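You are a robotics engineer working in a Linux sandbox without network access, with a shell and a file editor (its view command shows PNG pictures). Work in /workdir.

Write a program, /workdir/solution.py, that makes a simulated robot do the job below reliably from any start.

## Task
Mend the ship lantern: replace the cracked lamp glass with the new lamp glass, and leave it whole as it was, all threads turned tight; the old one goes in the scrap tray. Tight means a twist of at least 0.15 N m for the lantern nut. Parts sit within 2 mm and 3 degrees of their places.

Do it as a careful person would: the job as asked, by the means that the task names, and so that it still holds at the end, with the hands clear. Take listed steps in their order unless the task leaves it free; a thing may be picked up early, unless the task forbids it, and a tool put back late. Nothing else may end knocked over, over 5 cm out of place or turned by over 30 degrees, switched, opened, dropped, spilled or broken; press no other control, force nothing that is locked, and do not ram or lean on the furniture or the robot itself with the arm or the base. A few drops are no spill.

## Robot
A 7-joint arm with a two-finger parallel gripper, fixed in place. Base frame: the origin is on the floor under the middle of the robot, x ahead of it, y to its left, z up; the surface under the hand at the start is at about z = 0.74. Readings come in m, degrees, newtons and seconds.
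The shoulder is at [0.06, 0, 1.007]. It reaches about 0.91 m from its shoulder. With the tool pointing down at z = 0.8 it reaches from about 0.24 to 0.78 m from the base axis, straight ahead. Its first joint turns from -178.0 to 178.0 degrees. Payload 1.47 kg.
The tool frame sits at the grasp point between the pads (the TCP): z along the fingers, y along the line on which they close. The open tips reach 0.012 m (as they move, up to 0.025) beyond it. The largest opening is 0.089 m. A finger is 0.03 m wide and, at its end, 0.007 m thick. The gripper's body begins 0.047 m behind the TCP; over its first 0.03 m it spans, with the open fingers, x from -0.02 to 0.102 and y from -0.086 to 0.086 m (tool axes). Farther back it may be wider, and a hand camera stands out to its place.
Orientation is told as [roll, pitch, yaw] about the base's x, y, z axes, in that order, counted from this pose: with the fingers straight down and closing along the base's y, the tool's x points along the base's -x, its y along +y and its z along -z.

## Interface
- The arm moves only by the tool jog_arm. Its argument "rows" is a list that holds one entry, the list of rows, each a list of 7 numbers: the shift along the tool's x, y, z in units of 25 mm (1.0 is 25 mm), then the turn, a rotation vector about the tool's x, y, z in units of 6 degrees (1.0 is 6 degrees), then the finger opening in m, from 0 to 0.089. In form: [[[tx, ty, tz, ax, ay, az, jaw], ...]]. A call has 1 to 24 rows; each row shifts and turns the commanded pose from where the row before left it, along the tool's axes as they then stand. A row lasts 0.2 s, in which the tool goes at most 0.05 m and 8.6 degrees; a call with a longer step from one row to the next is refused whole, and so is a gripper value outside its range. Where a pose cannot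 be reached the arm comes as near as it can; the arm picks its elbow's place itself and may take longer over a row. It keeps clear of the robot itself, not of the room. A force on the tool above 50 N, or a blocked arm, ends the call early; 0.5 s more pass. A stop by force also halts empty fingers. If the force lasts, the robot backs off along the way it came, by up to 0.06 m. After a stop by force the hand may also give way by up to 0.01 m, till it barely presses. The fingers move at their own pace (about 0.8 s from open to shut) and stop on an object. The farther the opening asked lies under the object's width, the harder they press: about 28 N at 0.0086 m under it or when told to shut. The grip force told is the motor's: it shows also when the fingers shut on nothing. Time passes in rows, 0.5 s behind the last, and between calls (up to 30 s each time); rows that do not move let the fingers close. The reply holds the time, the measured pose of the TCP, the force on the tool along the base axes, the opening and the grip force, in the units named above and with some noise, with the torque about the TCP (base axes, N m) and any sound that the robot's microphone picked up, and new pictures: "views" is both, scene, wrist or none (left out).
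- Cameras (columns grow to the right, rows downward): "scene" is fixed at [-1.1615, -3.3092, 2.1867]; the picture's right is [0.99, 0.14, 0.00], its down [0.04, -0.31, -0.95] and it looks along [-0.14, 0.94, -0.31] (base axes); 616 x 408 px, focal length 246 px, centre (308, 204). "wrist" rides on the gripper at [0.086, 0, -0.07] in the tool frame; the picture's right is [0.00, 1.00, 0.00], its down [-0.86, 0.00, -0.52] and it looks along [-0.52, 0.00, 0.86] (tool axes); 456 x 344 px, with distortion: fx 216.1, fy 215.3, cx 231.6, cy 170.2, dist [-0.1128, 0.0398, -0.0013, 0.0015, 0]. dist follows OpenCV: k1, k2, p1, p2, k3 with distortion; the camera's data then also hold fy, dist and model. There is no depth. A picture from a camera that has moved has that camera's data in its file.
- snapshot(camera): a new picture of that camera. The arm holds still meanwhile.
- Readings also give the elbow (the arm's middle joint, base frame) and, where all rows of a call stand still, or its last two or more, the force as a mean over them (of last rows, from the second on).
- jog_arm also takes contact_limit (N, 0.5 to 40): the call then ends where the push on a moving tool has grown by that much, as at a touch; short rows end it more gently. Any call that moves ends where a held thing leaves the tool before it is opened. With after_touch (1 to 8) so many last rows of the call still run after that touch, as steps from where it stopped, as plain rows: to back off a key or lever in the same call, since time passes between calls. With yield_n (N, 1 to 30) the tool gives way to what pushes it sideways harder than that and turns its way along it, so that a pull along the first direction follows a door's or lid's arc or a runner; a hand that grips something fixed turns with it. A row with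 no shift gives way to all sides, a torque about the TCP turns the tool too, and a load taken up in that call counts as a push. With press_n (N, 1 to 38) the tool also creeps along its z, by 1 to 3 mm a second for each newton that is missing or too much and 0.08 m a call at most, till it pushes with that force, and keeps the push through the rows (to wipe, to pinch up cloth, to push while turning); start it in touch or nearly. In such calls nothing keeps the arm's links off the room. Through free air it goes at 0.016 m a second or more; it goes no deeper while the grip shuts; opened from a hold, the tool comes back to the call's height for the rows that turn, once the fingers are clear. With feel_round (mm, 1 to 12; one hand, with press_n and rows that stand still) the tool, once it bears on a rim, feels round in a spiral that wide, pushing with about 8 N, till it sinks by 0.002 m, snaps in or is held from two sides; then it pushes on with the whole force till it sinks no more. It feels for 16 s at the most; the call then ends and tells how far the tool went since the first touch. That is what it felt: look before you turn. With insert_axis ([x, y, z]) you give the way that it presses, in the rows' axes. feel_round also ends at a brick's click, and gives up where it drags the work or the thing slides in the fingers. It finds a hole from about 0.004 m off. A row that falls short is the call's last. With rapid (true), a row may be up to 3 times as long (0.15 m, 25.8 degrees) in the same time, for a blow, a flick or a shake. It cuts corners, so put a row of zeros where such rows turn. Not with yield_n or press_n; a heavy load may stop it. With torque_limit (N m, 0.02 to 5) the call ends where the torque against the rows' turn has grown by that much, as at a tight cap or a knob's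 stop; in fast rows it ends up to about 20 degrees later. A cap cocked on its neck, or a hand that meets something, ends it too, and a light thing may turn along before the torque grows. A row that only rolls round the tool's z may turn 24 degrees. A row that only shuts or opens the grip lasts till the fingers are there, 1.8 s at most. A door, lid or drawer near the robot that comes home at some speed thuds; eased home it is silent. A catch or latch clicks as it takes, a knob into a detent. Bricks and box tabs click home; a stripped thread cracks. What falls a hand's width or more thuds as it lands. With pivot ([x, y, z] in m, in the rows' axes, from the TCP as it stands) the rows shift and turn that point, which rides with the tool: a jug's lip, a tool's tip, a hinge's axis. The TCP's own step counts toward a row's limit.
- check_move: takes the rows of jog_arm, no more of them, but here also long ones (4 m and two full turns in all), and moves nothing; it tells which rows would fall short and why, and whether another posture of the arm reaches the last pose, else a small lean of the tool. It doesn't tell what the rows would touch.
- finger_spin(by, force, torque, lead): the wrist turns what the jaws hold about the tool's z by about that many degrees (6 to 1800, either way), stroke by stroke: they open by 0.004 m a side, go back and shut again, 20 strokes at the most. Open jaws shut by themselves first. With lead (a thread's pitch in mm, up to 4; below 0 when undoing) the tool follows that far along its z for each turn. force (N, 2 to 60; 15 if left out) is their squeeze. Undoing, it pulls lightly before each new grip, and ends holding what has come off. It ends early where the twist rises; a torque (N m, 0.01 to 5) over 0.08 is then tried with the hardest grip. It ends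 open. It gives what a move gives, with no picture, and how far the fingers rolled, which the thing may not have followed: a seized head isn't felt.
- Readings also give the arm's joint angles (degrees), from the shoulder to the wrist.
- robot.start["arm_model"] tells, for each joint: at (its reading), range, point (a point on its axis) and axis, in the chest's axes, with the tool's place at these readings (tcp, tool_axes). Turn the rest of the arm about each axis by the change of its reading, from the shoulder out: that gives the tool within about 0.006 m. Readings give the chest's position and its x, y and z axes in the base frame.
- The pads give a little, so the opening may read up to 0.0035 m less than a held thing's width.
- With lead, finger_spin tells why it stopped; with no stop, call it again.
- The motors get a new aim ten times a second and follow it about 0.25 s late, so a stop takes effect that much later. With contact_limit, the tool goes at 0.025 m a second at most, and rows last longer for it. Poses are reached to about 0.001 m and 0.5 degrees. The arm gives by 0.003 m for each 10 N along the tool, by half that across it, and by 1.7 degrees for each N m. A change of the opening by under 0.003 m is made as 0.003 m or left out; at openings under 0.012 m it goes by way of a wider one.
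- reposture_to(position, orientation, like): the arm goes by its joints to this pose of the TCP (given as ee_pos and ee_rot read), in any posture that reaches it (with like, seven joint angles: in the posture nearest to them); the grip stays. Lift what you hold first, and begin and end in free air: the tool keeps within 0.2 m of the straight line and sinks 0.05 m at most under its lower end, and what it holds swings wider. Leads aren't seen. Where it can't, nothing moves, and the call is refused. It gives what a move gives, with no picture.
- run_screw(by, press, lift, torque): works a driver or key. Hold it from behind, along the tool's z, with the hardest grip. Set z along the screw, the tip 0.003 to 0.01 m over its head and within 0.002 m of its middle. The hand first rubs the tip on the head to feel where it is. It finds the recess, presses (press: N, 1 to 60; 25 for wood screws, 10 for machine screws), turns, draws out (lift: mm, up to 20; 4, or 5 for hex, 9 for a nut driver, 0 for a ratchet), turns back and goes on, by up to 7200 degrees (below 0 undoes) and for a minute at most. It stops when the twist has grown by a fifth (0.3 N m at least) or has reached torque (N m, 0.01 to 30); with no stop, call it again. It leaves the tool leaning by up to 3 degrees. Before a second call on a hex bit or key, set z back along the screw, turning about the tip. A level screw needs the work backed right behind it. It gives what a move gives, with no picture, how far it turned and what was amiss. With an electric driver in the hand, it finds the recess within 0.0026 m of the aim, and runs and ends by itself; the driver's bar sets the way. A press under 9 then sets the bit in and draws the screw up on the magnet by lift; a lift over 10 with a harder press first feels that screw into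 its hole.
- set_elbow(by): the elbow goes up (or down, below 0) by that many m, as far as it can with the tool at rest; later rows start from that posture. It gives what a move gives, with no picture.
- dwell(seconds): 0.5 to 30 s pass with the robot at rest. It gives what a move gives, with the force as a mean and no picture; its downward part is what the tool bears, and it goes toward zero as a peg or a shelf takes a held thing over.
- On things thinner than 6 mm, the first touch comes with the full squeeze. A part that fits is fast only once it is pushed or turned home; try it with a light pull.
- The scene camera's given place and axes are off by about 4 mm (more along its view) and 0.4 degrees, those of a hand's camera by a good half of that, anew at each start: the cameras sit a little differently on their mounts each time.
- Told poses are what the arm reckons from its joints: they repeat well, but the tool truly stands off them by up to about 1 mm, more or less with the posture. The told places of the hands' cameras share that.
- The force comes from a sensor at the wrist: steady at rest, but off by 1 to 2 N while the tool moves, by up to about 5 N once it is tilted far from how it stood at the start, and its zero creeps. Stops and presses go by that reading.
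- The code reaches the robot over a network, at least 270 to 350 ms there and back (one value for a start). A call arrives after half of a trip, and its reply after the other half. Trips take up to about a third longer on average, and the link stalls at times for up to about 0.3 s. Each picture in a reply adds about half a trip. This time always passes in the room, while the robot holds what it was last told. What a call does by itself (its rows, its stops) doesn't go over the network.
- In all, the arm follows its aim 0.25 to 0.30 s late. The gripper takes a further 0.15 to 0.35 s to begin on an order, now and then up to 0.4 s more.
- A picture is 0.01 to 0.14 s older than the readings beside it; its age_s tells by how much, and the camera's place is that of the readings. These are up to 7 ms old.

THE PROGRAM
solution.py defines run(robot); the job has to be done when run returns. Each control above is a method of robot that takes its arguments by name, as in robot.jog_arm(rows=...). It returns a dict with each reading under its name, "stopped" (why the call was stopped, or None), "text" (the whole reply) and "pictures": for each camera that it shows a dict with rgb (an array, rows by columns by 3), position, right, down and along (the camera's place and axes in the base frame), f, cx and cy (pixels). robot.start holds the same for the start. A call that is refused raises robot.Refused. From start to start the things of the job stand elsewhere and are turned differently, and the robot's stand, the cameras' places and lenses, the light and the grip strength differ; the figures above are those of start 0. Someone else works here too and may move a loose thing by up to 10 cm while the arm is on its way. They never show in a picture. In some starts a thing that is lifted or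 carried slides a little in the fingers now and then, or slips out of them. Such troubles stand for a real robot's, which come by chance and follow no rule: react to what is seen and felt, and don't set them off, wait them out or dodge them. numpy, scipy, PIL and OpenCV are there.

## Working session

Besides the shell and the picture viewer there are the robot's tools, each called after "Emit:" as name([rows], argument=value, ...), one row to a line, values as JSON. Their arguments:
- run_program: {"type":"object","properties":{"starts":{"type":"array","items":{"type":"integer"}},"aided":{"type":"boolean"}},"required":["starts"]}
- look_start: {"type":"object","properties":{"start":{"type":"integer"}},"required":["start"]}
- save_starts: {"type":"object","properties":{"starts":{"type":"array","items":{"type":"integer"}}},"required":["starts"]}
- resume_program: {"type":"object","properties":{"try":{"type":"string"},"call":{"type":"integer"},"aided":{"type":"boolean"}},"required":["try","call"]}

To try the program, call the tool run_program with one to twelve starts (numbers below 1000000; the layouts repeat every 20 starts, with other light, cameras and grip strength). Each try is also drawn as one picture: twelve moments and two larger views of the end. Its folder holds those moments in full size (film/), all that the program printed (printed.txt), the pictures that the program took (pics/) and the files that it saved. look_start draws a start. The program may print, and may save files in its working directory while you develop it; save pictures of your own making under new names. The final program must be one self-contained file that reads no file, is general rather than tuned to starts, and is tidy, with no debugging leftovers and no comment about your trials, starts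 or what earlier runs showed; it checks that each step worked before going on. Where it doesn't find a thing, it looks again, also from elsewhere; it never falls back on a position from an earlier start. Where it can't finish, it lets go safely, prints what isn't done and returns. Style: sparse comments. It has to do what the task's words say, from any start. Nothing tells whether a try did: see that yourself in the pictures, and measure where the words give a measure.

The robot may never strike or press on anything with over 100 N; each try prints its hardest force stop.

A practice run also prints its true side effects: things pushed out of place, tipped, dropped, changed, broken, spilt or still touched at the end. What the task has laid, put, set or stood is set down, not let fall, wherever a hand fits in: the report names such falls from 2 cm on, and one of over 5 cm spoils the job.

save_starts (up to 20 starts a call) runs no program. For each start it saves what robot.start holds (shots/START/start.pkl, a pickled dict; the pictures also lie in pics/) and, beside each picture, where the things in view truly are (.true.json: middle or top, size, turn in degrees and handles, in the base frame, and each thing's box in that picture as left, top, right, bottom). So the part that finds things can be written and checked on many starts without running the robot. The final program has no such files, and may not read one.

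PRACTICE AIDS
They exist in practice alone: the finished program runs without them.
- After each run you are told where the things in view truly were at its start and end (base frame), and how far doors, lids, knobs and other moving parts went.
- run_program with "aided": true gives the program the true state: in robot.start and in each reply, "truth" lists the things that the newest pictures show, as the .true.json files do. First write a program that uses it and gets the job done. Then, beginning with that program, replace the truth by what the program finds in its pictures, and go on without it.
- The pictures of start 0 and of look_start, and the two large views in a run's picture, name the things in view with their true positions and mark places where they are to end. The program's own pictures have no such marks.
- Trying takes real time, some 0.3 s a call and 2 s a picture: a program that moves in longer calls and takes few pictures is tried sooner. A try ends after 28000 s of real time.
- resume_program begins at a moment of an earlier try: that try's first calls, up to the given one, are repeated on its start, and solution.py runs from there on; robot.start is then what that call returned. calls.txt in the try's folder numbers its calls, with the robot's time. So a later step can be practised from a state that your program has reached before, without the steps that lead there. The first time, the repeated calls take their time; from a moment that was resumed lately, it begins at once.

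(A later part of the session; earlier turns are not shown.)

```bash
cd /workdir && cat src_task.py
```

```text
SLIDE = np.array([0.01, 0.01, 0, 0, 0, 0])
SLIDE_AND_TURN = np.array([0.01, 0.01, 0, 0, 0, 0.1])
LEAN_RANGE = (-40, 60)
STROKE = 315.0
TIGHT = 0.2


class Part:
    """A thing of the job. The fingers take it at the height grip, under its rim, with the TCP a little behind."""

    def __init__(self, name, shape, seat=None, width=0.0, opening=0.0, rim=0.0, grip=0.0, behind=0.0):
        self.name, self.shape, self.seat = name, shape, seat
        self.width, self.opening, self.rim, self.grip, self.behind = width, opening, rim, grip, behind
        self.pose = None
        self.mounted = seat is not None
        self.above_seat = 0.0
        self.astray = self.done = False

    def seated(self):
        return shifted(self.seat, UP * self.above_seat)


class Bench:
    """Knows where things are and looks for them; moves the hand between them."""

    def __init__(self, robot):
        self.hand = Hand(robot)
        picture = robot.start["pictures"]["wrist"]
        self.camera = Camera(picture, self.hand.pose)
        self.overviews = [View(self.camera, picture, self.hand.pose, self.hand.opening)]
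        self.table = 0.74
        self.lantern = Part("lantern", LANTERN)
        self.tray = Part("scrap tray", TRAY)
        self.old = Part("cracked glass", GLASS, GLASS_SEAT, 0.0555, 0.076, 0.075, 0.062, 0.009)
        self.new = Part("new glass", GLASS, GLASS_SEAT, 0.0555, 0.076, 0.075, 0.062, 0.009)
        self.new.mounted = False
        self.hood = Part("hood", HOOD, HOOD_SEAT, 0.0316, 0.052, 0.047, 0.046, 0.008)
        self.nuts = [Part("nut", NUT, seat, 0.024, 0.035, 0.014, 0.0083, 0.0207) for seat in NUT_SEATS]
        self.parts = [self.lantern, self.tray, self.old, self.new, self.hood, *self.nuts]
        self.held = self.in_hand = None

    def where(self, part):
        if part is self.held:
            return self.hand.pose @ self.in_hand
        if part.mounted:
            return None if self.lantern.pose is None else self.lantern.pose @ part.seated()
        return part.pose

    def bodies(self, *without):
        return [(p.shape, self.where(p)) for p in self.parts if p not in without and self.where(p) is not None]

    def rod_line(self):
        return heading(self.lantern.pose[:3, 0])

    def in_tray(self, point):
        return np.all(np.abs(place(inverse(self.tray.pose), point)[:2]) < TRAY_INSIDE)

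    def on_lantern(self, point):
        return np.linalg.norm((point - self.lantern.pose[:3, 3])[:2]) < LANTERN.radius

    def above_ground(self, shape, pose):
        """The gap under a body's lowest corner."""
        middle = place(pose, shape.middle)
        ground = TRAY_FLOOR if self.in_tray(middle) else BASE_TOP if self.on_lantern(middle) else 0.0
        return place(pose, shape.corners)[:, 2].min() - self.table - ground

    def look(self):
        hand = self.hand
        hand.jog(hand.jaw_rows(hand.jaw), views="wrist")
        return View(self.camera, hand.reading["pictures"]["wrist"], hand.pose, hand.opening)

    def look_round(self, point, height):
        """Two views of a place, from either side."""
        hand = self.hand
        hand.open(0.089)
        above = point * (1, 1, 0) + UP * (self.table + height)
        self.travel(downward(above, hand.bearing(above) + 180 + 100))
        first = self.look()
        hand.roll_to(100)
        return [first, self.look()]

    def survey_views(self, point):
        """Views down on the table from one place after another, starting over a point."""
        hand = self.hand
        for turn, distance in ((0, 0.56), (-22, 0.56), (22, 0.56), (0, 0.36), (-35, 0.42), (35, 0.42), (0, 0.66)):
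            bearing = hand.bearing(point) + turn
            position = hand.shoulder * (1, 1, 0) + toward(bearing) * distance + UP * (self.table + 0.33)
            tool = downward(position, bearing + 180, 27)
            hand.open(0.089)
            self.travel(tool)
            hand.straighten(tool)
            self.overviews.append(self.look())
            yield self.overviews[-1]

    def model(self, part, whole=False):
        """The shape to fit for a part, and the bodies that may hide it."""
        if part is not self.lantern:
            return part.shape, self.bodies(part)
        riders = [p for p in self.parts if p.mounted and (whole or p.shape is NUT)]
        return LANTERN.joined([(p.shape, p.seated()) for p in riders]), self.bodies(part, *riders)

    def measure(self, part, views):
        """Refine the pose of a standing part that should be where it was; returns whether it is."""
        shape, others = self.model(part)
        before = self.where(part)
        pose, share = fit(views, shape, before, SLIDE if shape in (NUT, GLASS) else SLIDE_AND_TURN, others)
        if share < 0.55 or apart(pose, before) > 0.012:
            return False
        part.pose = pose
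        return True

    def on_seat(self, part, views):
        """Whether a part is in its place on the lantern; a nut may be anywhere on its thread."""
        slack = [0.003] * 3 + [0.03 * (part.shape is not NUT)] * 2 + [0.03 * (part.shape is HOOD)]
        seat, play = self.lantern.pose @ part.seat, THREAD * (part.shape is NUT)
        pose, share = max((fit(views, part.shape, shifted(seat, UP * up), slack, self.bodies(part))
                           for up in np.arange(0, play + 0.001, 0.003)), key=lambda found: found[1])
        above = pose[2, 3] - seat[2, 3]
        if share < 0.55 or apart(pose, seat) > 0.0025 or tilt(pose) > 3 or not -0.003 < above < play + 0.003:
            return False
        part.above_seat = np.clip(above, 0, play)
        return True

    def spot(self, part, view):
        """Search one picture for a standing part; returns whether it was found."""
        shape, others = self.model(part, whole=True)
        last_yaw = 0.0 if part.pose is None else heading(part.pose[:3, 0])
        yaws = [last_yaw] if shape in (NUT, GLASS) else last_yaw + np.arange(-90, 90, 10)
        found = []
        for spot in view.blobs(shape, others, self.table):
            spot = view.match(shape, frame(spot, last_yaw), others, 30)[0][:3, 3]
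            pose, score = max((view.match(shape, frame(spot, yaw), others) for yaw in yaws), key=lambda m: m[1])
            if score > 0.4:
                pose, share = fit([view], shape, pose, SLIDE if len(yaws) == 1 else SLIDE_AND_TURN, others)
                if score + share > 1.1:
                    found.append((score + share - (0 if part.pose is None else 3 * apart(pose, part.pose)), pose))
        if found:
            part.pose = max(found, key=lambda item: item[0])[1]
        return bool(found)

    def find(self, *parts):
        missing = list(parts)
        for view in self.survey_views(self.first_guess() if parts[0].pose is None else parts[0].pose[:3, 3]):
            missing = [part for part in missing if not self.spot(part, view)]
            if not missing:
                return
        raise Trouble(f"the {missing[0].name} is not to be seen")

    def first_guess(self):
        view = self.overviews[0]
        spots = view.blobs(self.model(self.lantern, whole=True)[0], [], self.table)
        return spots[0] if spots else view.at_height(np.argwhere(view.table_top())[:, ::-1].mean(axis=0), self.table)

    def examine(self, part, views, near):
        """Find out how a part lies near a point; returns whether it is there."""
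        shape = part.shape
        fits = []
        for pose, merit in fit_any_way(views, shape, near, self.bodies(part)):
            off_balance = min(abs(tilt(pose) - tilt(rest)) for rest in shape.rests)
            fits.append((merit - min(60 * abs(self.above_ground(shape, pose)) + 0.01 * off_balance, 0.22), pose))
        merit, pose = max(fits, key=lambda found: found[0])
        if merit < 0.25:
            return False
        if shape is GLASS and tilt(pose) > 90:
            pose = pose @ END_OVER_END
        if shape is HOOD and pose[:3, 0] @ part.pose[:3, 0] < 0:
            pose = pose @ frame(yaw=180)
        part.pose = pose
        return True

    def search(self, part):
        """Find a part that has gone astray: on its seat, on the lantern or anywhere on the table."""
        part.pose, part.mounted = self.where(part), False
        last, centre = part.pose[:3, 3], self.lantern.pose[:3, 3]
        if np.linalg.norm((last - centre)[:2]) < 0.09:
            views = self.look_round(centre, 0.175)
            self.measure(self.lantern, views)
            part.mounted = self.on_seat(part, views)
            if part.mounted or self.examine(part, views, place(self.lantern.pose @ part.seated(), part.shape.middle)):
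                return
        tried = []
        for view in self.survey_views(last):
            spots = view.blobs(part.shape, self.bodies(part), self.table)
            for spot in sorted(spots, key=lambda point: np.linalg.norm(point - last)):
                if all(np.linalg.norm(spot - other) > 0.03 for other in tried):
                    tried.append(spot)
                    height = 0.175 if np.linalg.norm(spot - centre) < 0.2 else 0.095 + part.shape.height
                    if self.examine(part, self.look_round(spot, height), spot + part.shape.middle):
                        return
        raise Trouble(f"the {part.name} is not to be seen")

    def obstacles(self, *without):
        """Points on a grid over the things, each as high as what stands there."""
        cell, origin = 0.003, self.hand.shoulder[:2] - 1.2
        relief = np.zeros((800, 800), np.float32)
        solids = [place(pose, solid) for shape, pose in self.bodies(self.held, *without) for solid in shape.solids]
        for solid in sorted(solids, key=lambda corners: corners[:, 2].max()):
            footprint = cv2.convexHull(np.int32((solid[:, :2] - origin) / cell * 8))
            cv2.fillConvexPoly(relief, footprint, float(solid[:, 2].max()), shift=3)
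        rows, columns = np.nonzero(relief)
        return np.c_[np.c_[columns, rows] * cell + origin, relief[rows, columns]]

    def shortfall(self, tool, obstacles, opening, beside, above):
        """How much higher the hand and its load have to be to clear the table and the obstacles."""
        solids = [(solid, above) for solid in fingers(opening) + GRIPPER_BODY]
        if self.held:
            solids += [(place(self.in_hand, solid), self.may_slide() + 0.005) for solid in self.held.shape.solids]
        need = -np.inf
        for solid, gap in solids:
            corners = place(tool, solid) - UP * gap
            low, high = corners.min(axis=0), corners.max(axis=0)
            need = max(need, self.table - low[2])
            near = obstacles[obstacles[:, 2] - low[2] > need]
            near = near[np.all((near[:, :2] > low[:2] - beside) & (near[:, :2] < high[:2] + beside), axis=1)]
            if len(near):
                need = max(need, rise_to_clear(corners, near, beside))
        return need

    def may_slide(self):
        """How far the held part can slide down before it leaves the fingers."""
        return max(tip_length(self.held.width) - place(self.in_hand, UP * self.held.rim)[2], 0.004)

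    def travel(self, *goals):
        """Go up, over and down to the last goal. A load stays as low as the things on the way allow."""
        hand = self.hand
        corners = [hand.aim, *goals]
        path = [pose for a, b in zip(corners, corners[1:]) for pose in hand.line(a, b, 0.01, 8.0)]
        obstacles = self.obstacles()
        levels = np.array([pose[2, 3] for pose in path])
        heights = levels + [self.shortfall(pose, obstacles, hand.opening, 0.01, 0.012) for pose in path]
        if self.held:
            heights[[0, -1]] = np.maximum(heights, levels)[[0, -1]]
            index = np.arange(len(path))
            heights = (heights - 0.012 * np.maximum(np.abs(index - index[:, None]) - 1, 0)).max(axis=1)
        else:
            above_all = self.table + 0.16 + tip_length(hand.opening) if apart(path[0], path[-1]) > 0.07 else 0
            heights = np.maximum(levels, max(heights.max(), above_all))
        raised = [shifted(pose, UP * rise) for pose, rise in zip(path, heights - levels)]
        hand.move_along([hand.within_reach(pose) for pose in raised + path[-1:]], 0.018 if self.held else 0.036)


class Handling(Bench):
    """Picks parts up and puts them down."""

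    def __init__(self, robot):
        super().__init__(robot)
        self.missed = []

    def tried_in_vain(self, tool):
        return any(apart(tool, other) < 0.02 and np.sum(tool[:3, :3] * other[:3, :3]) > 2.8 for other in self.missed)

    def effort(self, tool):
        """What a pose asks of the wrist."""
        return 10 * tilt(tool @ FLIP) + abs(self.hand.wrist_roll(tool)) + 10 * max(20 - self.hand.wrist_bend(tool), 0)

    def easiest(self, tools, spare=0.002):
        tools = [tool for tool in tools if self.hand.can_take(tool, spare)]
        if not tools:
            raise Trouble("it is out of reach")
        return min(tools, key=self.effort)

    def grasp(self, part, poses, turns, leans):
        """The best free tool pose, if any, that takes the part at one of these turns about its axis and leans to it."""
        hand = self.hand
        options = []
        for lean in leans:
            askew = abs(lean - np.clip(lean, *LEAN_RANGE))
            for turn in turns:
                relative = downward(UP * part.grip, turn, lean) @ frame(-UP * part.behind)
                for tool in (pose @ relative for pose in poses):
                    if tilt(tool @ FLIP) < 42 and hand.can_take(shifted(tool, UP * 0.02)):
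                        slope = abs(np.degrees(np.arcsin(tool[2, 1])))
                        cost = self.effort(tool) + 30 * askew + 20 * slope + 12 * abs(lean)
                        options.append((cost + 1000 * self.tried_in_vain(tool), tool))
        obstacles = self.obstacles(part)
        for _, tool in sorted(options, key=lambda option: option[0]):
            if part.mounted:
                return tool
            need = max(self.shortfall(tool, obstacles, opening, 0.004, 0.001) for opening in (part.opening, part.width))
            if need < max(tip_length(part.width) - part.behind - 0.005, 0.005):
                return shifted(tool, UP * max(need, 0))
        return None

    def usual_grasp(self, part, leans=(0, 10, 20, 30)):
        turns = (90, -90) if part.shape is HOOD else (0, 180) if part.mounted else range(0, 360, 15)
        return self.grasp(part, [self.where(part)], turns, leans)

    def take(self, part, tool, hover):
        """Go down round a part, grip it and lift it a little."""
        hand = self.hand
        hand.move(hand.within_reach(shifted(tool, UP * hover)))
        self.missed.append(tool)
        if hand.feel_down(tool, 0, 3, 0.005) > 0.002:
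            raise Trouble(f"the fingers did not get round the {part.name}")
        hand.grip(part.width)
        self.missed.pop()
        self.now_held(part, self.where(part))
        hand.rise(0.022 if part.shape is HOOD else 0.016, 0.004)

    def now_held(self, part, pose):
< truncated lines 302-493 >
...):
        super().__init__(robot)
        self.stuck_at = None

    def survey(self, lantern):
        self.hand.unwind()
        self.find(lantern, self.tray, self.new)
        self.nuts.sort(key=lambda nut: np.linalg.norm(self.where(nut)[:3, 3] - self.hand.shoulder))
        self.calibrate()
        lantern.done = True

    def calibrate(self):
        """Find the camera's error from views all round the near nut, and the table's height by touch."""
        hand, nut = self.hand, self.nuts[0]
        above = self.where(nut)[:3, 3] + UP * 0.075
        self.travel(downward(above, hand.bearing(above) + 180 + 135))
        views = []
        for roll in (-135, -45, 45, 135):
            hand.roll_to(roll)
            views.append(self.look())
        shape, others = self.model(self.lantern, whole=True)
        camera_slack = [0.003, 0.003, 0.005] + [0.005] * 3
        fits = []
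        for error in (0, -0.006, 0.006):
            self.camera.error = np.array([0, 0, error, 0, 0, 0])
            fits.append((*fit(views, shape, self.lantern.pose, SLIDE_AND_TURN + (0, 0, 0.002, 0, 0, 0), others,
                              (10, 6, 4, 3, 2, 2), camera_slack), self.camera.error))
        pose, share, self.camera.error = max(fits, key=lambda found: found[1])
        if share < 0.55:
            raise Trouble("the lantern could not be measured")
        self.lantern.pose = pose
        left = self.touch(self.where(nut)[:3, 3] + UP * NUT.height)
        if abs(left) > 0.008:
            raise Trouble("the nut was not felt")
        self.table = pose[2, 3] + left
        self.lantern.pose, _ = fit(views, shape, shifted(pose, UP * left), SLIDE_AND_TURN, others,
                                   camera_slack=camera_slack)
        for part in (self.tray, self.new):
            part.pose[2, 3] = self.table
            self.spot(part, self.overviews[-1])

    def touch(self, point):
        """Feel for a point from above with shut fingers; returns how much higher it is than thought."""
        hand = self.hand
        hand.open(0.0)
        tool = downward(point + UP * tip_length(0.0), yaw_of(hand.aim))
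        hand.move(hand.within_reach(shifted(tool, UP * 0.011)))
        left = hand.feel_down(tool, 0.009)
        hand.rise(0.03)
        return left

    def sight_lantern(self, both_sides=False):
        """Measure the lantern with an empty hand from close above, searching for it if it was moved."""
        hand = self.hand
        for _ in range(3):
            above = self.lantern.pose[:3, 3] + UP * 0.175
            hand.open(0.089)
            tools = [hand.within_reach(downward(above, self.rod_line() + turn)) for turn in (90, -90)]
            self.travel(self.easiest(tools, 0))
            views = [self.look()]
            if self.measure(self.lantern, views):
                if both_sides:
                    hand.roll_to(np.clip(wrapped(hand.wrist_roll(hand.aim) + 180), -150, 150))
                    views.append(self.look())
                    self.measure(self.lantern, views)
                return views
            self.find(self.lantern)
        raise Trouble("the lantern could not be measured")

    def on_nut(self, nut, yaw):
        return downward(self.where(nut)[:3, 3] + UP * 0.0305, yaw)

    def straddle(self, nut, roll):
        hand = self.hand
        self.sight_lantern()
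        hand.open(nut.opening)
        tool = self.on_nut(nut, hand.bearing(self.where(nut)[:3, 3]) + 180 - roll)
        if not hand.can_take(tool, 0.001):
            raise Trouble("the nut is out of reach")
        self.travel(shifted(tool, UP * 0.022))
        if not self.measure(self.lantern, [self.look()]):
            raise Trouble("the lantern is not where it was")
        tool = self.on_nut(nut, yaw_of(tool))
        hand.move(hand.within_reach(shifted(tool, UP * 0.016)))
        if hand.feel_down(tool, 0, 4, 0.004) > 0.002:
            raise Trouble("the fingers did not get round the nut")

    def stroke(self, nut, angle, squeeze):
        """Grip the nut and turn it, clockwise from above for a positive angle."""
        hand = self.hand
        hand.jog(hand.jaw_rows(nut.width - squeeze) + hand.roll_rows(angle, PITCH * angle / 360))
        if abs(hand.opening - nut.width) > 0.003:
            raise Trouble("the nut is not between the fingers")
        nut.above_seat = np.clip(nut.above_seat - PITCH * angle / 360, 0, THREAD)

    def swing_back(self, nut, angle):
        self.hand.jog(self.hand.jaw_rows(nut.opening) + self.hand.roll_rows(angle))

    def unscrew(self, nut):
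        """Run the nut up its thread; from the last stroke on, a short pull tells whether it is off."""
        hand = self.hand
        self.straddle(nut, STROKE / 2)
        rise, squeeze = PITCH * STROKE / 360, 0.011
        while nut.above_seat + rise < THREAD:
            self.stroke(nut, -STROKE, squeeze)
            self.swing_back(nut, STROKE)
            squeeze = 0.006
        empty = hand.rest()
        for _ in range(6):
            self.stroke(nut, -STROKE, 0.011)
            hand.rise(0.003, 0.0015)
            if (empty - hand.rest())[2] < 2.0:
                hand.holds = nut.width
                self.now_held(nut, shifted(self.where(nut), UP * 0.003))
                return
            hand.rise(-0.003 - rise)
            self.swing_back(nut, STROKE)
        raise Trouble("the nut does not come off")

    def put_aside(self, part):
        self.park(part)
        if not self.measure(part, [self.look()]):
            raise Trouble(f"the {part.name} is not where it was put")

    def remove_nut(self, nut):
        self.unscrew(nut)
        self.hand.rise(0.013, 0.004)
        self.check_grip(self.look())
        self.put_aside(nut)

    def remove_hood(self, hood):
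        self.sight_lantern(both_sides=True)
        self.pick_up(hood, leans=(0,))
        self.put_aside(hood)

    def tray_spot(self):
        centre = self.tray.pose[:3, 3]
        return centre - toward(self.hand.bearing(centre)) * 0.01 + UP * TRAY_FLOOR

    def scrap(self, glass):
        hand = self.hand
        self.find(self.tray)
        above = self.tray_spot() + UP * (glass.grip + 0.04)
        leans = [lean for lean in range(0, 41, 5)
                 if hand.can_take(downward(above, hand.bearing(above) + 180, lean) @ frame(-UP * glass.behind), 0.01)]
        if not leans:
            raise Trouble("the tray is out of reach")
        if glass.mounted:
            self.sight_lantern()
        self.pick_up(glass, leans=leans[:3])
        self.carry_over(self.tray_spot())
        pose, contrast = self.look().match(TRAY, self.tray.pose, self.bodies(self.tray))
        if contrast < 0.6 or apart(pose, self.tray.pose) > 0.012:
            raise Trouble("the tray is not where it was")
        self.set_down(self.tray_spot())
        if not (self.measure(glass, [self.look()]) and self.in_tray(glass.pose[:3, 3])):
            raise Trouble("the cracked glass is not in the tray")
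        glass.done = True

    def insert(self, hover, entry):
        """Carry the held part to the lantern and lower it onto its seat, which it enters at a height of entry."""
        hand, part = self.hand, self.held
        turns = np.array([-60, 60]) + (0 if part.seat[0, 3] > 0 else 180) if part.shape is NUT else (0, 180)
        tools = [self.tool_for(self.lantern.pose @ part.seated() @ frame(yaw=turn)) for turn in turns]
        as_before = part.shape is HOOD and hand.can_take(tools[0], 0.01)
        seat = inverse(self.lantern.pose) @ (tools[0] if as_before else self.easiest(tools)) @ self.in_hand
        above = shifted(self.tool_for(self.lantern.pose @ seat), UP * hover)
        self.travel(*self.by_doorway(above), above)
        self.check_lantern_and_grip()
        grid = np.array([(x, y, 0) for x in range(-10, 11) for y in range(-10, 11)]) * 0.0003
        near = np.exp(-0.5 * (np.linalg.norm(grid - grid[:, None], axis=2) / 0.0007) ** 2)
        chance = np.exp(-0.5 * (np.linalg.norm(grid, axis=1) / 0.0009) ** 2)
        for count in range(1, 7 if part.shape is HOOD else 13):
            nominal = self.tool_for(self.lantern.pose @ seat)
            tool = shifted(nominal, grid[np.argmax(near @ chance)])
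            if not hand.can_take(shifted(tool, UP * entry), 0):
                raise Trouble("the lantern is out of reach")
            hand.move(hand.within_reach(shifted(tool, UP * (hand.aim[2, 3] - tool[2, 3]))))
            hand.move(shifted(tool, UP * (entry + 0.003)), 0.008)
            left = hand.feel_down(tool, 0.002, 3.0)
            if 0.002 < left < entry:
                left = hand.feel_down(tool, 0.001, 8.0)
            if left < entry / 2:
                self.let_go()
                part.mounted = True
                return
            missed = (hand.pose[:3, 3] - nominal[:3, 3]) * (1, 1, 0)
            chance *= 1 - 0.9 * near[np.linalg.norm(grid - missed, axis=1).argmin()]
            hand.rise(entry + 0.005 - min(left, entry), 0.004)
            if count % (2 if part.shape is HOOD else 3) == 0:
                hand.move(hand.within_reach(shifted(tool, UP * hover)), 0.008)
                self.check_lantern_and_grip()
        raise Trouble(f"the {part.name} does not go into its place")

    def check_lantern_and_grip(self):
        view = self.look()
        self.check_grip(view)
        if not self.measure(self.lantern, [view]):
            raise Trouble("the lantern is not where it was")

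    def fit_glass(self, glass):
        if not glass.mounted:
            self.sight_lantern(both_sides=True)
            self.pick_up(glass)
            self.insert(0.036, 0.006)
            self.hand.rise(0.05)
        if not self.on_seat(glass, self.sight_lantern(both_sides=True)):
            raise Trouble("the new glass is not on its seat")
        glass.done = True

    def fit_hood(self, hood):
        if not hood.mounted:
            self.pick_up(hood)
            self.insert(0.039, 0.019)
            self.hand.rise(0.035)
        if abs(self.touch(self.where(hood)[:3, 3] + UP * HOOD.height)) > 0.002:
            self.new.done = False
            self.pick_up(hood, leans=(0,))
            raise Trouble("the hood is not down on its seat")
        hood.done = True

    def fit_nut(self, nut):
        hand = self.hand
        if nut.mounted:
            self.straddle(nut, -STROKE / 2)
        else:
            self.sight_lantern(both_sides=True)
            self.pick_up(nut)
            self.insert(0.028, 0.008)
            hand.move(self.on_nut(nut, yaw_of(hand.aim)), 0.004)
            hand.roll_to(-STROKE / 2)
        while nut.above_seat > PITCH:
            self.stroke(nut, STROKE, 0.006)
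            self.swing_back(nut, -STROKE)
        nut.above_seat = 0.0
        self.tighten(nut)
        hand.rise(0.03)
        if not self.on_seat(nut, self.sight_lantern(both_sides=True)) or nut.above_seat > 0.002:
            raise Trouble("the nut is not down on the hood")
        nut.done = True

    def tighten(self, nut):
        hand = self.hand
        for _ in range(8):
            hand.move(self.on_nut(nut, yaw_of(hand.aim)))
            hand.roll_to(-STROKE / 2)
            zero = hand.twist
            hand.jog(hand.jaw_rows(0.0))
            while hand.wrist_roll(hand.aim) < STROKE / 2 - 50:
                angle = min(200, STROKE / 2 - 40 - hand.wrist_roll(hand.aim))
                if not hand.jog(hand.roll_rows(angle, 0, 9), torque_limit=0.1):
                    continue
                hand.aim = hand.pose
                twists = []
                for count in range(10):
                    hand.jog(hand.roll_rows(3, 0, 1.5))
                    twists.append(hand.twist - zero)
                    if twists[-1] > 0.27 or (count >= 3 and max(twists) < 0.07):
                        break
                if max(twists) > TIGHT:
                    hand.open(nut.opening)
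                    return
            hand.open(nut.opening)
        raise Trouble("the nut did not get tight")

    def get_clear(self, part):
        hand = self.hand
        if not self.held:
            hand.open(min(max(hand.opening + 0.014, part.opening), 0.089))
        hand.rise(0.02 if self.held else 0.04)
        self.stuck_at = None

    def next_step(self):
        """The step that is due, with the part that it is about."""
        if self.stuck_at:
            return self.get_clear, self.stuck_at
        if self.held:
            return self.park, self.held
        if not self.lantern.done:
            return self.survey, self.lantern
        steps = [(self.retrieve, part) for part in self.parts if part.astray]
        if not self.old.done:
            steps += [(self.remove_nut, nut) for nut in self.nuts if nut.mounted]
            steps += [(self.remove_hood, self.hood)] * self.hood.mounted + [(self.scrap, self.old)]
        fittings = [(self.fit_glass, self.new), (self.fit_hood, self.hood)] + [(self.fit_nut, nut) for nut in self.nuts]
        steps += [(step, part) for step, part in fittings if not part.done]
        return steps[0] if steps else None

    def note(self, part, trouble):
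        """After a trouble the hand gets clear, and the part is looked for before the job goes on."""
        if self.held and isinstance(trouble, Slipped):
            self.held.pose, self.held = self.where(self.held), None
        self.stuck_at, part.astray = part, part is not self.lantern

    def work(self):
        troubles = []
        for _ in range(60):
            due = self.next_step()
            if not due:
                return self.hand.rise(0.08, 0.02)
            step, part = due
            try:
                step(part)
            except Trouble as trouble:
                self.note(part, trouble)
                troubles.append(str(trouble))
                if troubles.count(str(trouble)) > (8 if isinstance(trouble, Slipped) else 3):
                    raise
                print(f"{trouble}; trying again")
        raise Trouble("too much went wrong")

    def give_up(self):
        """Put down what is held and take the hand away."""
        hand = self.hand
        with suppress(Trouble):
            if self.held:
                self.park(self.held)
        with suppress(Trouble):
            if self.held and hand.holds:
                hand.feel_down(shifted(hand.aim, UP * (self.table - hand.aim[2, 3])), 0)
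        with suppress(Trouble):
            hand.open(min(hand.opening + 0.014, 0.089))
            hand.rise(0.06)

    def left_undone(self):
        tasks = [(self.old, "the cracked glass is not in the tray"), (self.new, "the new glass is not fitted"),
                 (self.hood, "the hood is not refitted"), *((nut, "a nut is not tightened") for nut in self.nuts)]
        return [text for part, text in tasks if not part.done]


def run(robot):
    repair = Repair(robot)
    try:
        repair.work()
    except Trouble as trouble:
        repair.give_up()
        print(f"stopped because {trouble}", *repair.left_undone(), sep="; ")
```

```bash
cd /workdir && sed -n 295,500p src_task.py
```

```text
            raise Trouble(f"the fingers did not get round the {part.name}")
        hand.grip(part.width)
        self.missed.pop()
        self.now_held(part, self.where(part))
        hand.rise(0.022 if part.shape is HOOD else 0.016, 0.004)

    def now_held(self, part, pose):
        tool = self.hand.pose
        if part.shape is not HOOD:
            pose = pose @ frame(yaw=yaw_of(inverse(pose) @ tool))
        self.held, self.in_hand = part, inverse(tool) @ pose
        part.mounted = False

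    def let_go(self):
        part = self.held
        part.pose = self.where(part)
        self.held = None
        self.hand.open(part.opening)

    def pick_up(self, part, **limits):
        """Take a part that stands loose; it is looked at again just before the fingers go down."""
        hand = self.hand
        hand.open(part.opening)
        hover = 0.03 if part.shape is NUT else 0.04
        for _ in range(4):
            pose, tool = self.where(part), self.usual_grasp(part, **limits)
            if tool is None:
                raise Trouble(f"the fingers cannot get at the {part.name}")
            self.travel(shifted(tool, UP * hover))
            view = self.look()
            if self.measure(self.lantern if part.mounted else part, [view]):
                self.take(part, shifted(tool, self.where(part)[:3, 3] - pose[:3, 3]), hover - 0.008)
                self.check_grip(self.look())
                return
            if part.mounted or not self.spot(part, view):
                break
        raise Trouble(f"the {part.name} is not where it was")

    def check_grip(self, view):
        """Measure how the held part sits in the fingers."""
        part = self.held
        if part.shape is HOOD:
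            slide, swing = np.array([0.001, 0.005, 0.005, 0, 0, 0.05]), np.array([0.003, 0, 0, 0.1, 0.05, 0])
        else:
            slide, swing = np.array([0.005, 0.001, 0.005, 0, 0, 0]), np.array([0, 0, 0, 0, 0.1, 0])
        before, others = view.tool @ self.in_hand, self.bodies(part)
        pose, share = fit([view], part.shape, before, slide + swing, others)
        if share < 0.85:
            swings = [view.tool @ frame(pitch=angle) @ inverse(view.tool) for angle in (0, -4, 4, -9, 9)]
            fits = [fit([view], part.shape, swung @ shifted(before, -UP * drop), slide + swing, others, (8, 5, 3, 2, 2))
                    for drop in np.arange(-0.005, self.may_slide(), 0.005) for swung in swings]
            pose, share = max(fits + [(pose, share + 0.05)], key=lambda found: found[1])
        if share < 0.6:
            raise Trouble(f"the {part.name} does not sit well in the fingers")
        if tilt(inverse(before) @ pose) < (1.5 if part.shape is HOOD else 2):
            pose[:3, :3] = before[:3, :3]
            pose, _ = fit([view], part.shape, pose, slide, others, (3, 2, 2))
        self.in_hand = inverse(view.tool) @ pose

    def tool_for(self, pose):
        return pose @ inverse(self.in_hand)

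    def resting_tool(self, spot):
        """The tool's pose when the held part rests on a spot, as upright as the hand can bring it."""
        hand, shape, up = self.hand, self.held.shape, self.in_hand[:3, 2]
        lean = np.clip(np.degrees(np.arctan2(up[0], -up[2])), *LEAN_RANGE)
        corners = np.concatenate([place(self.in_hand, shape.corners), *fingers(self.held.width), *GRIPPER_BODY])
        tools = []
        for turn in (0, -90, 90):
            tool = downward((0, 0, 0), hand.bearing(spot) + 180 + turn, lean)
            middle = place(tool @ self.in_hand, shape.middle)
            tools.append(shifted(tool, spot - (middle[0], middle[1], place(tool, corners)[:, 2].min())))
        roll = hand.wrist_roll(hand.aim)
        return min([tool for tool in tools if hand.can_take(tool)] or tools[:1],
                   key=lambda tool: self.effort(tool) + 0.3 * abs(hand.wrist_roll(tool) - roll))

    def doorway(self, part):
        """A point beside the lantern by which a part comes and goes; the glass passes between the rods."""
        lantern = self.lantern.pose
        if part.shape is not GLASS:
            return place(lantern, part.seat[:3, 3] * (1.7, 0, 0))
        return lantern[:3, 3] + lantern[:3, 1] * 0.125 * np.sign(lantern[:3, 1] @ (self.hand.shoulder - lantern[:3, 3]))

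    def by_doorway(self, tool):
        """The waypoint for a tool pose whose load is over the lantern."""
        middle = place(tool @ self.in_hand, self.held.shape.middle)
        if not self.on_lantern(middle):
            return []
        return [self.hand.within_reach(shifted(tool, (self.doorway(self.held) - middle) * (1, 1, 0)))]

    def free_spot(self, part):
        """A clear place on the table for the held part, off the ways along which others will be carried."""
        hand = self.hand
        others = [p for p in self.parts[1:] if p is not part and not p.mounted]
        ways = [(self.doorway(self.old), p.pose[:3, 3], GLASS.radius) if p is self.tray
                else (self.doorway(p), p.pose[:3, 3], p.shape.radius) for p in others]
        options = []
        for distance in np.arange(0.18, 0.38, 0.02):
            for angle in range(0, 360, 6):
                spot = self.lantern.pose[:3, 3] + toward(angle) * distance
                reach = np.linalg.norm((spot - hand.shoulder)[:2])
                room = min(np.linalg.norm((pose[:3, 3] - spot)[:2]) - shape.radius - shape.height / 2
                           for shape, pose in self.bodies(part))
                if 0.38 < reach < 0.66 and room > part.shape.radius + 0.04:
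                    gaps = [off_line(spot, a, b) - radius - part.shape.radius for a, b, radius in ways]
                    gaps += [off_line(p.pose[:3, 3], self.doorway(part), spot) - p.shape.radius - part.shape.radius
                             for p in others]
                    crowding = np.maximum(0.05 - np.array(gaps), 0).sum()
                    options.append((np.linalg.norm((spot - self.doorway(part))[:2]) + 0.3 * reach + 4 * crowding, spot))
        obstacles = self.obstacles()
        for _, spot in sorted(options, key=lambda option: option[0]):
            tool = self.resting_tool(spot)
            ring = spot + np.array([toward(a) * r for a in range(0, 360, 30) for r in (0.02, 0.08)])
            on_table = np.max([sample(v.maps["table"] * v.clear, v.project(ring)) for v in self.overviews], axis=0)
            if (on_table.min() > 0.5 and hand.can_take(shifted(tool, UP * 0.05), 0.02) and not self.tried_in_vain(tool)
                    and self.shortfall(tool, obstacles, part.opening, 0.015, 0) < self.may_slide() + 0.025):
                return spot
        raise Trouble(f"there is no room for the {part.name}")

    def carry_over(self, spot):
        self.travel(*self.by_doorway(self.hand.aim), shifted(self.resting_tool(spot), UP * (self.may_slide() + 0.006)))

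    def set_down(self, spot):
        """Lower the held part by feel onto a spot below it and let it go."""
        hand, part = self.hand, self.held
        left = hand.feel_down(self.resting_tool(spot), 0.03)
        if not -0.028 < left < self.may_slide() + 0.003:
            raise Trouble(f"the {part.name} did not come to rest")
        self.let_go()
        part.pose = frame(part.pose[:3, 3] * (1, 1, 0) + UP * spot[2], heading(part.pose[:3, 0]))
        hand.rise(0.035)

    def park(self, part):
        spot = self.free_spot(part)
        self.missed.append(self.resting_tool(spot))
        self.carry_over(spot)
        self.set_down(spot)
        self.missed.pop()

    def retrieve(self, part):
        """Find a part that has gone astray and, unless it stands well, stand it up on a free spot."""
        self.search(part)
        if part is self.old and not part.mounted:
            part.done = self.in_tray(place(part.pose, GLASS.middle)) and self.above_ground(GLASS, part.pose) < 0.005
        if part.mounted or (part is self.old and part.done) or self.stands_well(part):
            part.astray = False
            return
        poses = [part.pose, part.pose @ END_OVER_END] if part.shape is GLASS else [part.pose]
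        poses = [pose @ frame(yaw=heading(pose[2, :3])) for pose in poses]
        tool = self.grasp(part, poses, range(0, 360, 15), range(-100, 181, 10))
        if tool is None:
            self.drag(part)
            raise Trouble(f"the fingers could not get at the {part.name}")
        part.pose = min(poses, key=lambda pose: np.linalg.norm(place(pose, UP * part.grip) - tool[:3, 3]))
        self.hand.open(part.opening)
        hover = place(part.pose, part.shape.corners)[:, 2].max() + 0.04 - tool[2, 3]
        self.travel(shifted(tool, UP * hover))
        self.take(part, tool, hover)
        self.park(part)

    def drag(self, part):
        """Draw a part into the open, with the shut fingers pressed on its top."""
        hand, obstacles = self.hand, self.obstacles(part)
        heights = place(part.pose, part.shape.corners)[:, 2]
        top = place(part.pose, part.shape.middle) * (1, 1, 0) + UP * heights.max()
        walls = obstacles[obstacles[:, 2] > heights.min() + 0.008] - top

        def room(way):
            return sum(np.linalg.norm((walls - way * share)[:, :2], axis=1).min() for share in (0.2, 0.5, 1))

        def free(tool):
            return hand.can_take(shifted(tool, UP * 0.01)) and self.shortfall(tool, obstacles, 0, 0.003, 0.001) < 0

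        ways = sorted((toward(angle) * 0.06 for angle in range(0, 360, 15)), key=room)[:-6:-1]
        tools = [downward(top, turn, lean) @ frame((side, 0, -tip_length(0)))
                 for turn in range(0, 360, 15) for lean in range(-40, 41, 10) for side in (0, -0.012, 0.012)]
        tools.sort(key=lambda tool: self.effort(tool) + 300 * self.tried_in_vain(tool))
        for tool, way in product(filter(free, tools), ways):
            if free(shifted(tool, way / 2)) and free(shifted(tool, way)):
                self.missed.append(tool)
                hand.open(0.0)
                self.travel(shifted(tool, UP * 0.02))
                hand.feel_down(tool, 0.01)
                hand.move(shifted(hand.aim, way), 0.005, press_n=4)
                return

    def stands_well(self, part):
        gap = self.above_ground(part.shape, part.pose)
        if tilt(part.pose) > 8 or abs(gap) > 0.002 or self.on_lantern(part.pose[:3, 3]):
            return False
        level = frame(part.pose[:3, 3], heading(part.pose[:3, 0]))
        part.pose = shifted(level, -UP * self.above_ground(part.shape, level))
        return self.usual_grasp(part) is not None


class Repair(Handling):
    """The steps of the job."""

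    def __init__(self, robot):
        super().__init__(robot)
        self.stuck_at = None

    def survey(self, lantern):
        self.hand.unwind()
        self.find(lantern, self.tray, self.new)
        self.nuts.sort(key=lambda nut: np.linalg.norm(self.where(nut)[:3, 3] - self.hand.shoulder))
```

```bash
cd /workdir && cat src_head.py src_shapes.py src_hand.py
```

```text
"""Replace the cracked glass of a ship lantern.

All parts are found by fitting their outlines in the wrist camera's pictures.
Poses are 4x4 matrices in the base frame; a part's origin is the middle of its underside.
"""
from contextlib import suppress
from itertools import product

import cv2
import numpy as np
from scipy.ndimage import gaussian_filter1d
from scipy.spatial import ConvexHull
from scipy.spatial.transform import Rotation

UP = np.array([0.0, 0.0, 1.0])


def frame(position=(0, 0, 0), yaw=0.0, pitch=0.0):
    pose = np.eye(4)
    pose[:3, :3] = Rotation.from_euler("yz", [pitch, yaw], degrees=True).as_matrix()
    pose[:3, 3] = position
    return pose


def nudge(step):
    pose = np.eye(4)
    pose[:3, :3] = Rotation.from_rotvec(step[3:]).as_matrix()
    pose[:3, 3] = step[:3]
    return pose


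def shifted(pose, by):
    return frame(by) @ pose


def place(pose, points):
    return np.asarray(points)[..., :3] @ pose[:3, :3].T + pose[:3, 3]


def inverse(pose):
    return np.linalg.inv(pose)


def heading(vector):
    return np.degrees(np.arctan2(vector[1], vector[0]))


def toward(angle):
    return np.array([np.cos(np.radians(angle)), np.sin(np.radians(angle)), 0.0])


def wrapped(angle, period=360.0):
    return (angle + period / 2) % period - period / 2


def tilt(pose):
    return np.degrees(np.arccos(np.clip(pose[2, 2], -1, 1)))


def apart(a, b):
    return np.linalg.norm(a[:2, 3] - b[:2, 3])


def off_line(point, a, b):
    """The distance on the table from a point to the stretch from a to b."""
    along, off = (b - a)[:2], (point - a)[:2]
    return np.linalg.norm(off - along * np.clip(off @ along / (along @ along + 1e-12), 0, 1))


def rise_to_clear(solid, points, beside):
    """How far a convex solid, widened on all sides, has to rise for all points to lie under it or beside it."""
    faces = ConvexHull(solid).equations
    upward = faces[:, 2] + 1e-9
    rises = (points @ faces[:, :3].T + faces[:, 3] - beside * np.hypot(faces[:, 0], faces[:, 1])) / upward
    enters, leaves = rises[:, upward > 0].max(axis=1), rises[:, upward < 0].min(axis=1)
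    return leaves[leaves > enters].max(initial=-np.inf)


def drum(*profile, x=0.0):
    """Corners of a convex turned solid, from (radius, height) pairs in mm."""
    angle = np.linspace(0, 2 * np.pi, 64, endpoint=False)
    rings = [np.c_[x + r * np.cos(angle), r * np.sin(angle), np.full(64, z)] for r, z in profile]
    return np.concatenate(rings) / 1000


def block(xs, ys, zs):
    return np.array([(x, y, z) for x in xs for y in ys for z in zs]) / 1000


def slab(x, y, radius, zs):
    """Corners of a block with rounded uprights."""
    corner = drum(*[(radius, z) for z in zs])[::4]
    middles = block((radius - x, x - radius), (radius - y, y - radius), (0,))
    return np.concatenate([corner + middle for middle in middles])


def lies(tilts, headings, turns=(0,)):
    return [frame(yaw=h, pitch=t) @ frame(yaw=turn) for t in tilts for h in headings for turn in turns]


class Shape:
    """Convex solids: outline ones give edges, filling ones only hide. Holes and creases are edges on its top.

    rests are the ways in which it may come to lie.
    """

    def __init__(self, colour, outline, filling=(), holes=(), creases=(), rests=()):
        self.colour, self.rests = colour, rests
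        self.outline, self.holes, self.creases = list(outline), list(holes), list(creases)
        self.solids = self.outline + list(filling)
        self.corners = np.concatenate(self.solids)
        self.height = self.corners[:, 2].max()
        self.radius = np.linalg.norm(self.corners[:, :2], axis=1).max()
        self.middle = UP * self.height / 2

    def joined(self, bodies):
        outline, filling = list(self.outline), self.solids[len(self.outline):]
        for shape, pose in bodies:
            for solid in shape.solids:
                gives_edges = shape.colour == self.colour and any(solid is s for s in shape.outline)
                (outline if gives_edges else filling).append(place(pose, solid))
        return Shape(self.colour, outline, filling)


RODS = (-53, 53)
THREAD = 0.006
PITCH = 0.001
TRAY_FLOOR = 0.004
TRAY_INSIDE = (0.066, 0.056)
BASE_TOP = 0.0233
END_OVER_END = frame((0, 0, 0.075), pitch=180)
GLASS_SEAT = frame((0, 0, 0.024))
HOOD_SEAT = frame((0, 0, 0.093))
NUT_SEATS = [frame((x / 1000, 0, 0.104)) for x in RODS]

LANTERN = Shape(
    "brass",
    [drum((65.7, 0), (65.7, 8.4)), drum((61.5, 8.4), (61.5, 23.3))]
    + [drum((2.5, 23), (2.5, 118), x=x) for x in RODS]
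    + [drum((6.2, 94.8), (6.2, 98.7), x=x) for x in RODS],
    filling=[drum((32, 23), (32, 30)), drum((13, 23), (13, 62)), drum((1, 62), (1, 68))])
HOOD = Shape(
    "brass",
    [drum((12.8, 24), (12.8, 45)), drum((15.9, 45.5), (15.9, 46.7), (0.5, 52.7)), block(RODS, (-8.2, 8.2), (6.5, 10))]
    + [drum((9.1, 6.5), (9.1, 10), x=x) for x in RODS],
    filling=[drum((24, 0), (24, 6)), drum((34.8, 6), (34.8, 10.7), (12.8, 24))],
    rests=lies([0], range(0, 180, 10)) + lies([25], range(0, 360, 45), range(0, 180, 30))
    + lies([115], range(0, 360, 20), (65, 90, 115)))
NUT = Shape("brass", [drum((11.8, 2.6), (11.8, 14)), drum((7, 0), (7, 2.6))], holes=[drum((2.8, 14))],
            creases=[drum((11.8, 14))], rests=lies([0, 180], [0]) + lies([90], range(0, 360, 30)))
GLASS = Shape("red", [drum((27.6, 0), (28.2, 9), (28.6, 25), (28.6, 50), (28.2, 66), (27.6, 75))],
              rests=lies([0], [0]) + lies([25, 65], range(0, 360, 30)) + lies([90], range(0, 180, 15)))
TRAY = Shape("blue", [slab(70, 60, 8, (25, 28))], filling=[slab(67, 57, 8, (0, 25))])

PALM = block((-25, 38), (-60, 60), (-60, -44))
GRIPPER_BODY = [block((-21, 102), (-65, 65), (-77, -47)), block((-50, 110), (-65, 65), (-200, -77))]


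def tip_length(opening):
    """How far the finger tips reach beyond the TCP."""
    return np.interp(opening, [0, 0.025, 0.04, 0.056, 0.07, 0.089], [0.0245, 0.0253, 0.0243, 0.0219, 0.0187, 0.0123])


def fingers(opening):
    half, tip = opening * 500, tip_length(opening) * 1000
    solids = []
    for side in (-1, 1):
        solids += [block((-16, 16), (side * (half - 0.5), side * (half + 7.5)), (tip - 50, tip + 0.5)),
                   block((-16, 16), (side * half, side * (half + 11)), (tip - 50, tip - 17)),
                   np.r_[block((-18, 18), (side * (half + 2), side * (half + 20)), (tip - 52, tip - 38)),
                         block((-18, 18), (side * 12, side * max(62, half + 42)), (-50, -45))]]
    return solids


FLIP = np.diag([-1.0, 1.0, -1.0, 1.0])
UPPER_ARM, FOREARM = 0.2978, 0.3512
FOREARM_KINK = 12.75
WRIST_ABOVE_TCP = 0.2467
WRIST_OFFSET = 0.076
ROLL_LIMIT = 161
GIVE = 0.0003


class Trouble(Exception):
    """A step did not work."""


class Slipped(Trouble):
    """The fingers have lost what they held."""


def downward(position, yaw, lean=0.0):
    """A tool pose with the fingers down; a positive lean raises the camera's side."""
    return frame(position, yaw, lean) @ FLIP


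def yaw_of(tool):
    return heading(tool[:3, 1]) - 90


class Hand:
    def __init__(self, robot):
        self.robot = robot
        self.reading = robot.start
        self.aim = self.pose
        self.jaw = min(self.opening, 0.089)
        self.holds = None
        self.shoulder = np.add(self.reading["chest position"], self.reading["arm_model"]["point"][1])

    @property
    def pose(self):
        pose = frame(self.reading["ee_pos"])
        pose[:3, :3] = Rotation.from_euler("xyz", self.reading["ee_rot"], degrees=True).as_matrix()
        return pose @ FLIP

    @property
    def opening(self):
        return self.reading["grip_width"]

    @property
    def twist(self):
        return self.reading["moment"][2]

    def bearing(self, position):
        return heading(position - self.shoulder)

    def wrist_roll(self, tool):
        """The last joint's angle at this pose, with the elbow up."""
        return wrapped(180 + self.bearing(tool[:3, 3] - WRIST_ABOVE_TCP * tool[:3, 2]) - yaw_of(tool))

    def spare_reach(self, tool):
        wrist = tool[:3, 3] - WRIST_ABOVE_TCP * tool[:3, 2] - self.shoulder
        along = wrist @ tool[:3, 2]
        return UPPER_ARM + FOREARM - np.hypot(along, np.linalg.norm(wrist - along * tool[:3, 2]) - WRIST_OFFSET)

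    def wrist_bend(self, tool):
        """The angle from the forearm down to the fingers; the wrist flips over where it passes zero."""
        wrist = tool[:3, 3] - WRIST_ABOVE_TCP * tool[:3, 2] - self.shoulder
        lean = np.arctan2(tool[:3, 2] @ toward(heading(wrist)), -tool[2, 2])
        out, up = np.hypot(*wrist[:2]) - WRIST_OFFSET * np.cos(lean), wrist[2] - WRIST_OFFSET * np.sin(lean)
        span = np.hypot(out, up)
        dip = np.arccos(np.clip((FOREARM ** 2 + span ** 2 - UPPER_ARM ** 2) / (2 * FOREARM * span), -1, 1))
        return 90 - FOREARM_KINK + np.degrees(np.arctan2(up, out) - dip - lean)

    def can_take(self, tool, spare=0.002):
        return (self.spare_reach(tool) >= spare and abs(self.wrist_roll(tool)) <= ROLL_LIMIT
                and self.wrist_bend(tool) > 5)

    def within_reach(self, tool):
        for _ in range(4):
            tool = shifted(tool, toward(self.bearing(tool[:3, 3])) * min(self.spare_reach(tool) - 0.001, 0))
        return tool

    def line(self, start, goal, step=0.01, turn=4.0):
        """Poses from start to goal; the wrist turns the way that its range allows."""
        first, last = yaw_of(start), yaw_of(goal)
        swing = wrapped(self.bearing(goal[:3, 3]) - self.bearing(start[:3, 3]))
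        about = swing + self.wrist_roll(start) - self.wrist_roll(goal)
        yaw = about + wrapped(last - first - about)
        leans = [Rotation.from_matrix((frame(yaw=-y) @ p @ FLIP)[:3, :3]).as_rotvec()
                 for y, p in ((first, start), (last, goal))]
        shift = goal[:3, 3] - start[:3, 3]
        angle = np.hypot(yaw, np.degrees(np.linalg.norm(leans[1] - leans[0])))
        count = int(np.ceil(max(np.linalg.norm(shift) / step, angle / turn, 1e-6)))
        return [frame(start[:3, 3] + shift * t, first + yaw * t)
                @ nudge(np.r_[0, 0, 0, leans[0] + (leans[1] - leans[0]) * t]) @ FLIP
                for t in np.linspace(0, 1, count + 1)]

    def jog(self, rows, views="none", **limits):
        """Run rows of (shift in m, turn in degrees, opening); returns whether the call stopped early."""
        rows = np.array(rows, float)
        # The arm takes shifts in whole tenths of a millimetre.
        rows[:, :3] = np.diff(np.round(np.cumsum(rows[:, :3], axis=0), 4), axis=0, prepend=0)
        scaled = rows / ([0.025] * 3 + [6] * 3 + [1])
        try:
            self.reading = self.robot.jog_arm(rows=[scaled.tolist()], views=views, **limits)
        except self.robot.Refused as refusal:
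            raise Trouble(f"a move was refused ({refusal})") from refusal
        start = self.aim
        for row in rows:
            self.aim = self.aim @ nudge(np.r_[row[:3], np.radians(row[3:6])])
        stopped = bool(self.reading["stopped"])
        if stopped and "contact_limit" in limits:
            way = self.aim[:3, 3] - start[:3, 3]
            share = (self.pose[:3, 3] - start[:3, 3]) @ way / (way @ way + 1e-12)
            self.aim[:3, 3] = start[:3, 3] + way * share
        miss = inverse(self.aim) @ self.pose
        if np.linalg.norm(miss[:3, 3]) > 0.003 or np.degrees(Rotation.from_matrix(miss[:3, :3]).magnitude()) > 1.5:
            self.aim = self.pose
        if self.holds and self.opening < self.holds - 0.005:
            self.holds = None
            raise Slipped("it slipped out of the fingers")
        if stopped and (not limits or "blocked" in self.reading["stopped"]):
            raise Trouble(self.reading["stopped"])
        return stopped

    def follow(self, poses, **limits):
        rows = []
        for before, after in zip([self.aim] + poses, poses):
            step = inverse(before) @ after
            rows.append([*step[:3, 3], *Rotation.from_matrix(step[:3, :3]).as_rotvec(degrees=True), self.jaw])
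        return any(self.jog(rows[k:k + 24], **limits) for k in range(0, len(rows), 24))

    def move(self, goal, step=0.02, **limits):
        return self.follow(self.line(self.aim, goal, step, 8.0)[1:], **limits)

    def move_along(self, corners, step):
        fine = [pose for a, b in zip([self.aim] + corners, corners) for pose in self.line(a, b, step / 4, 2.0)[1:]]
        poses = [self.aim]
        for pose, following in zip(fine, fine[1:]):
            change = inverse(poses[-1]) @ following
            if np.linalg.norm(change[:3, 3]) > step or Rotation.from_matrix(change[:3, :3]).magnitude() > 0.145:
                poses.append(pose)
        self.follow(poses[1:] + fine[-1:])

    def rise(self, by, step=0.01):
        self.move(self.within_reach(shifted(self.aim, UP * by)), step)

    def feel_down(self, goal, beyond, force=2.5, step=0.002):
        """Go down through the goal until something is touched; returns the height left above the goal."""
        end = shifted(goal, -UP * beyond)
        last = np.inf
        for _ in range(10):
            stopped = self.move(end, step, contact_limit=force)
            left = self.pose[2, 3] - goal[2, 3]
            if not stopped and left + beyond > 0.004 + GIVE * force:
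                raise Trouble("the arm does not reach down there")
            if not stopped or left < 0.001 or last - left < 0.0007:
                break
            last = left
        return left

    def roll_rows(self, angle, sink=0.0, rate=24.0):
        count = max(1, int(np.ceil(abs(angle) / rate)))
        return [[0, 0, sink / count, 0, 0, angle / count, self.jaw]] * count

    def jaw_rows(self, opening):
        self.jaw = opening
        return [[0, 0, 0, 0, 0, 0, opening]]

    def roll_to(self, angle):
        if abs(angle - self.wrist_roll(self.aim)) > 1:
            self.jog(self.roll_rows(angle - self.wrist_roll(self.aim)))

    def unwind(self):
        self.jog(self.roll_rows(-self.reading["joint angles"][6]))

    def straighten(self, goal):
        """If the arm has got twisted, go to a goal in free air in the plain posture."""
        joints = self.reading["joint angles"]
        if max(abs(joints[2]), abs(joints[4])) < 70 and joints[5] > 0:
            return
        plain = [self.bearing(goal[:3, 3]), 0, 0, 110, 0, self.wrist_bend(goal), self.wrist_roll(goal)]
        angles = Rotation.from_matrix((goal @ FLIP)[:3, :3]).as_euler("xyz", degrees=True)
        with suppress(self.robot.Refused):
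            self.reading = self.robot.reposture_to(position=goal[:3, 3].tolist(), orientation=angles.tolist(),
                                                   like=np.round(plain, 1).tolist())
            self.aim = self.pose

    def open(self, opening):
        self.holds = None
        if opening != self.jaw:
            self.jog(self.jaw_rows(opening))

    def grip(self, width, squeeze=0.011):
        self.jog(self.jaw_rows(width - squeeze))
        if abs(self.opening - width) > 0.004:
            raise Trouble("the fingers did not close on it")
        self.holds = width

    def rest(self):
        self.reading = self.robot.dwell(seconds=0.5)
        return np.array(self.reading.get("mean force", self.reading["force"]))
```

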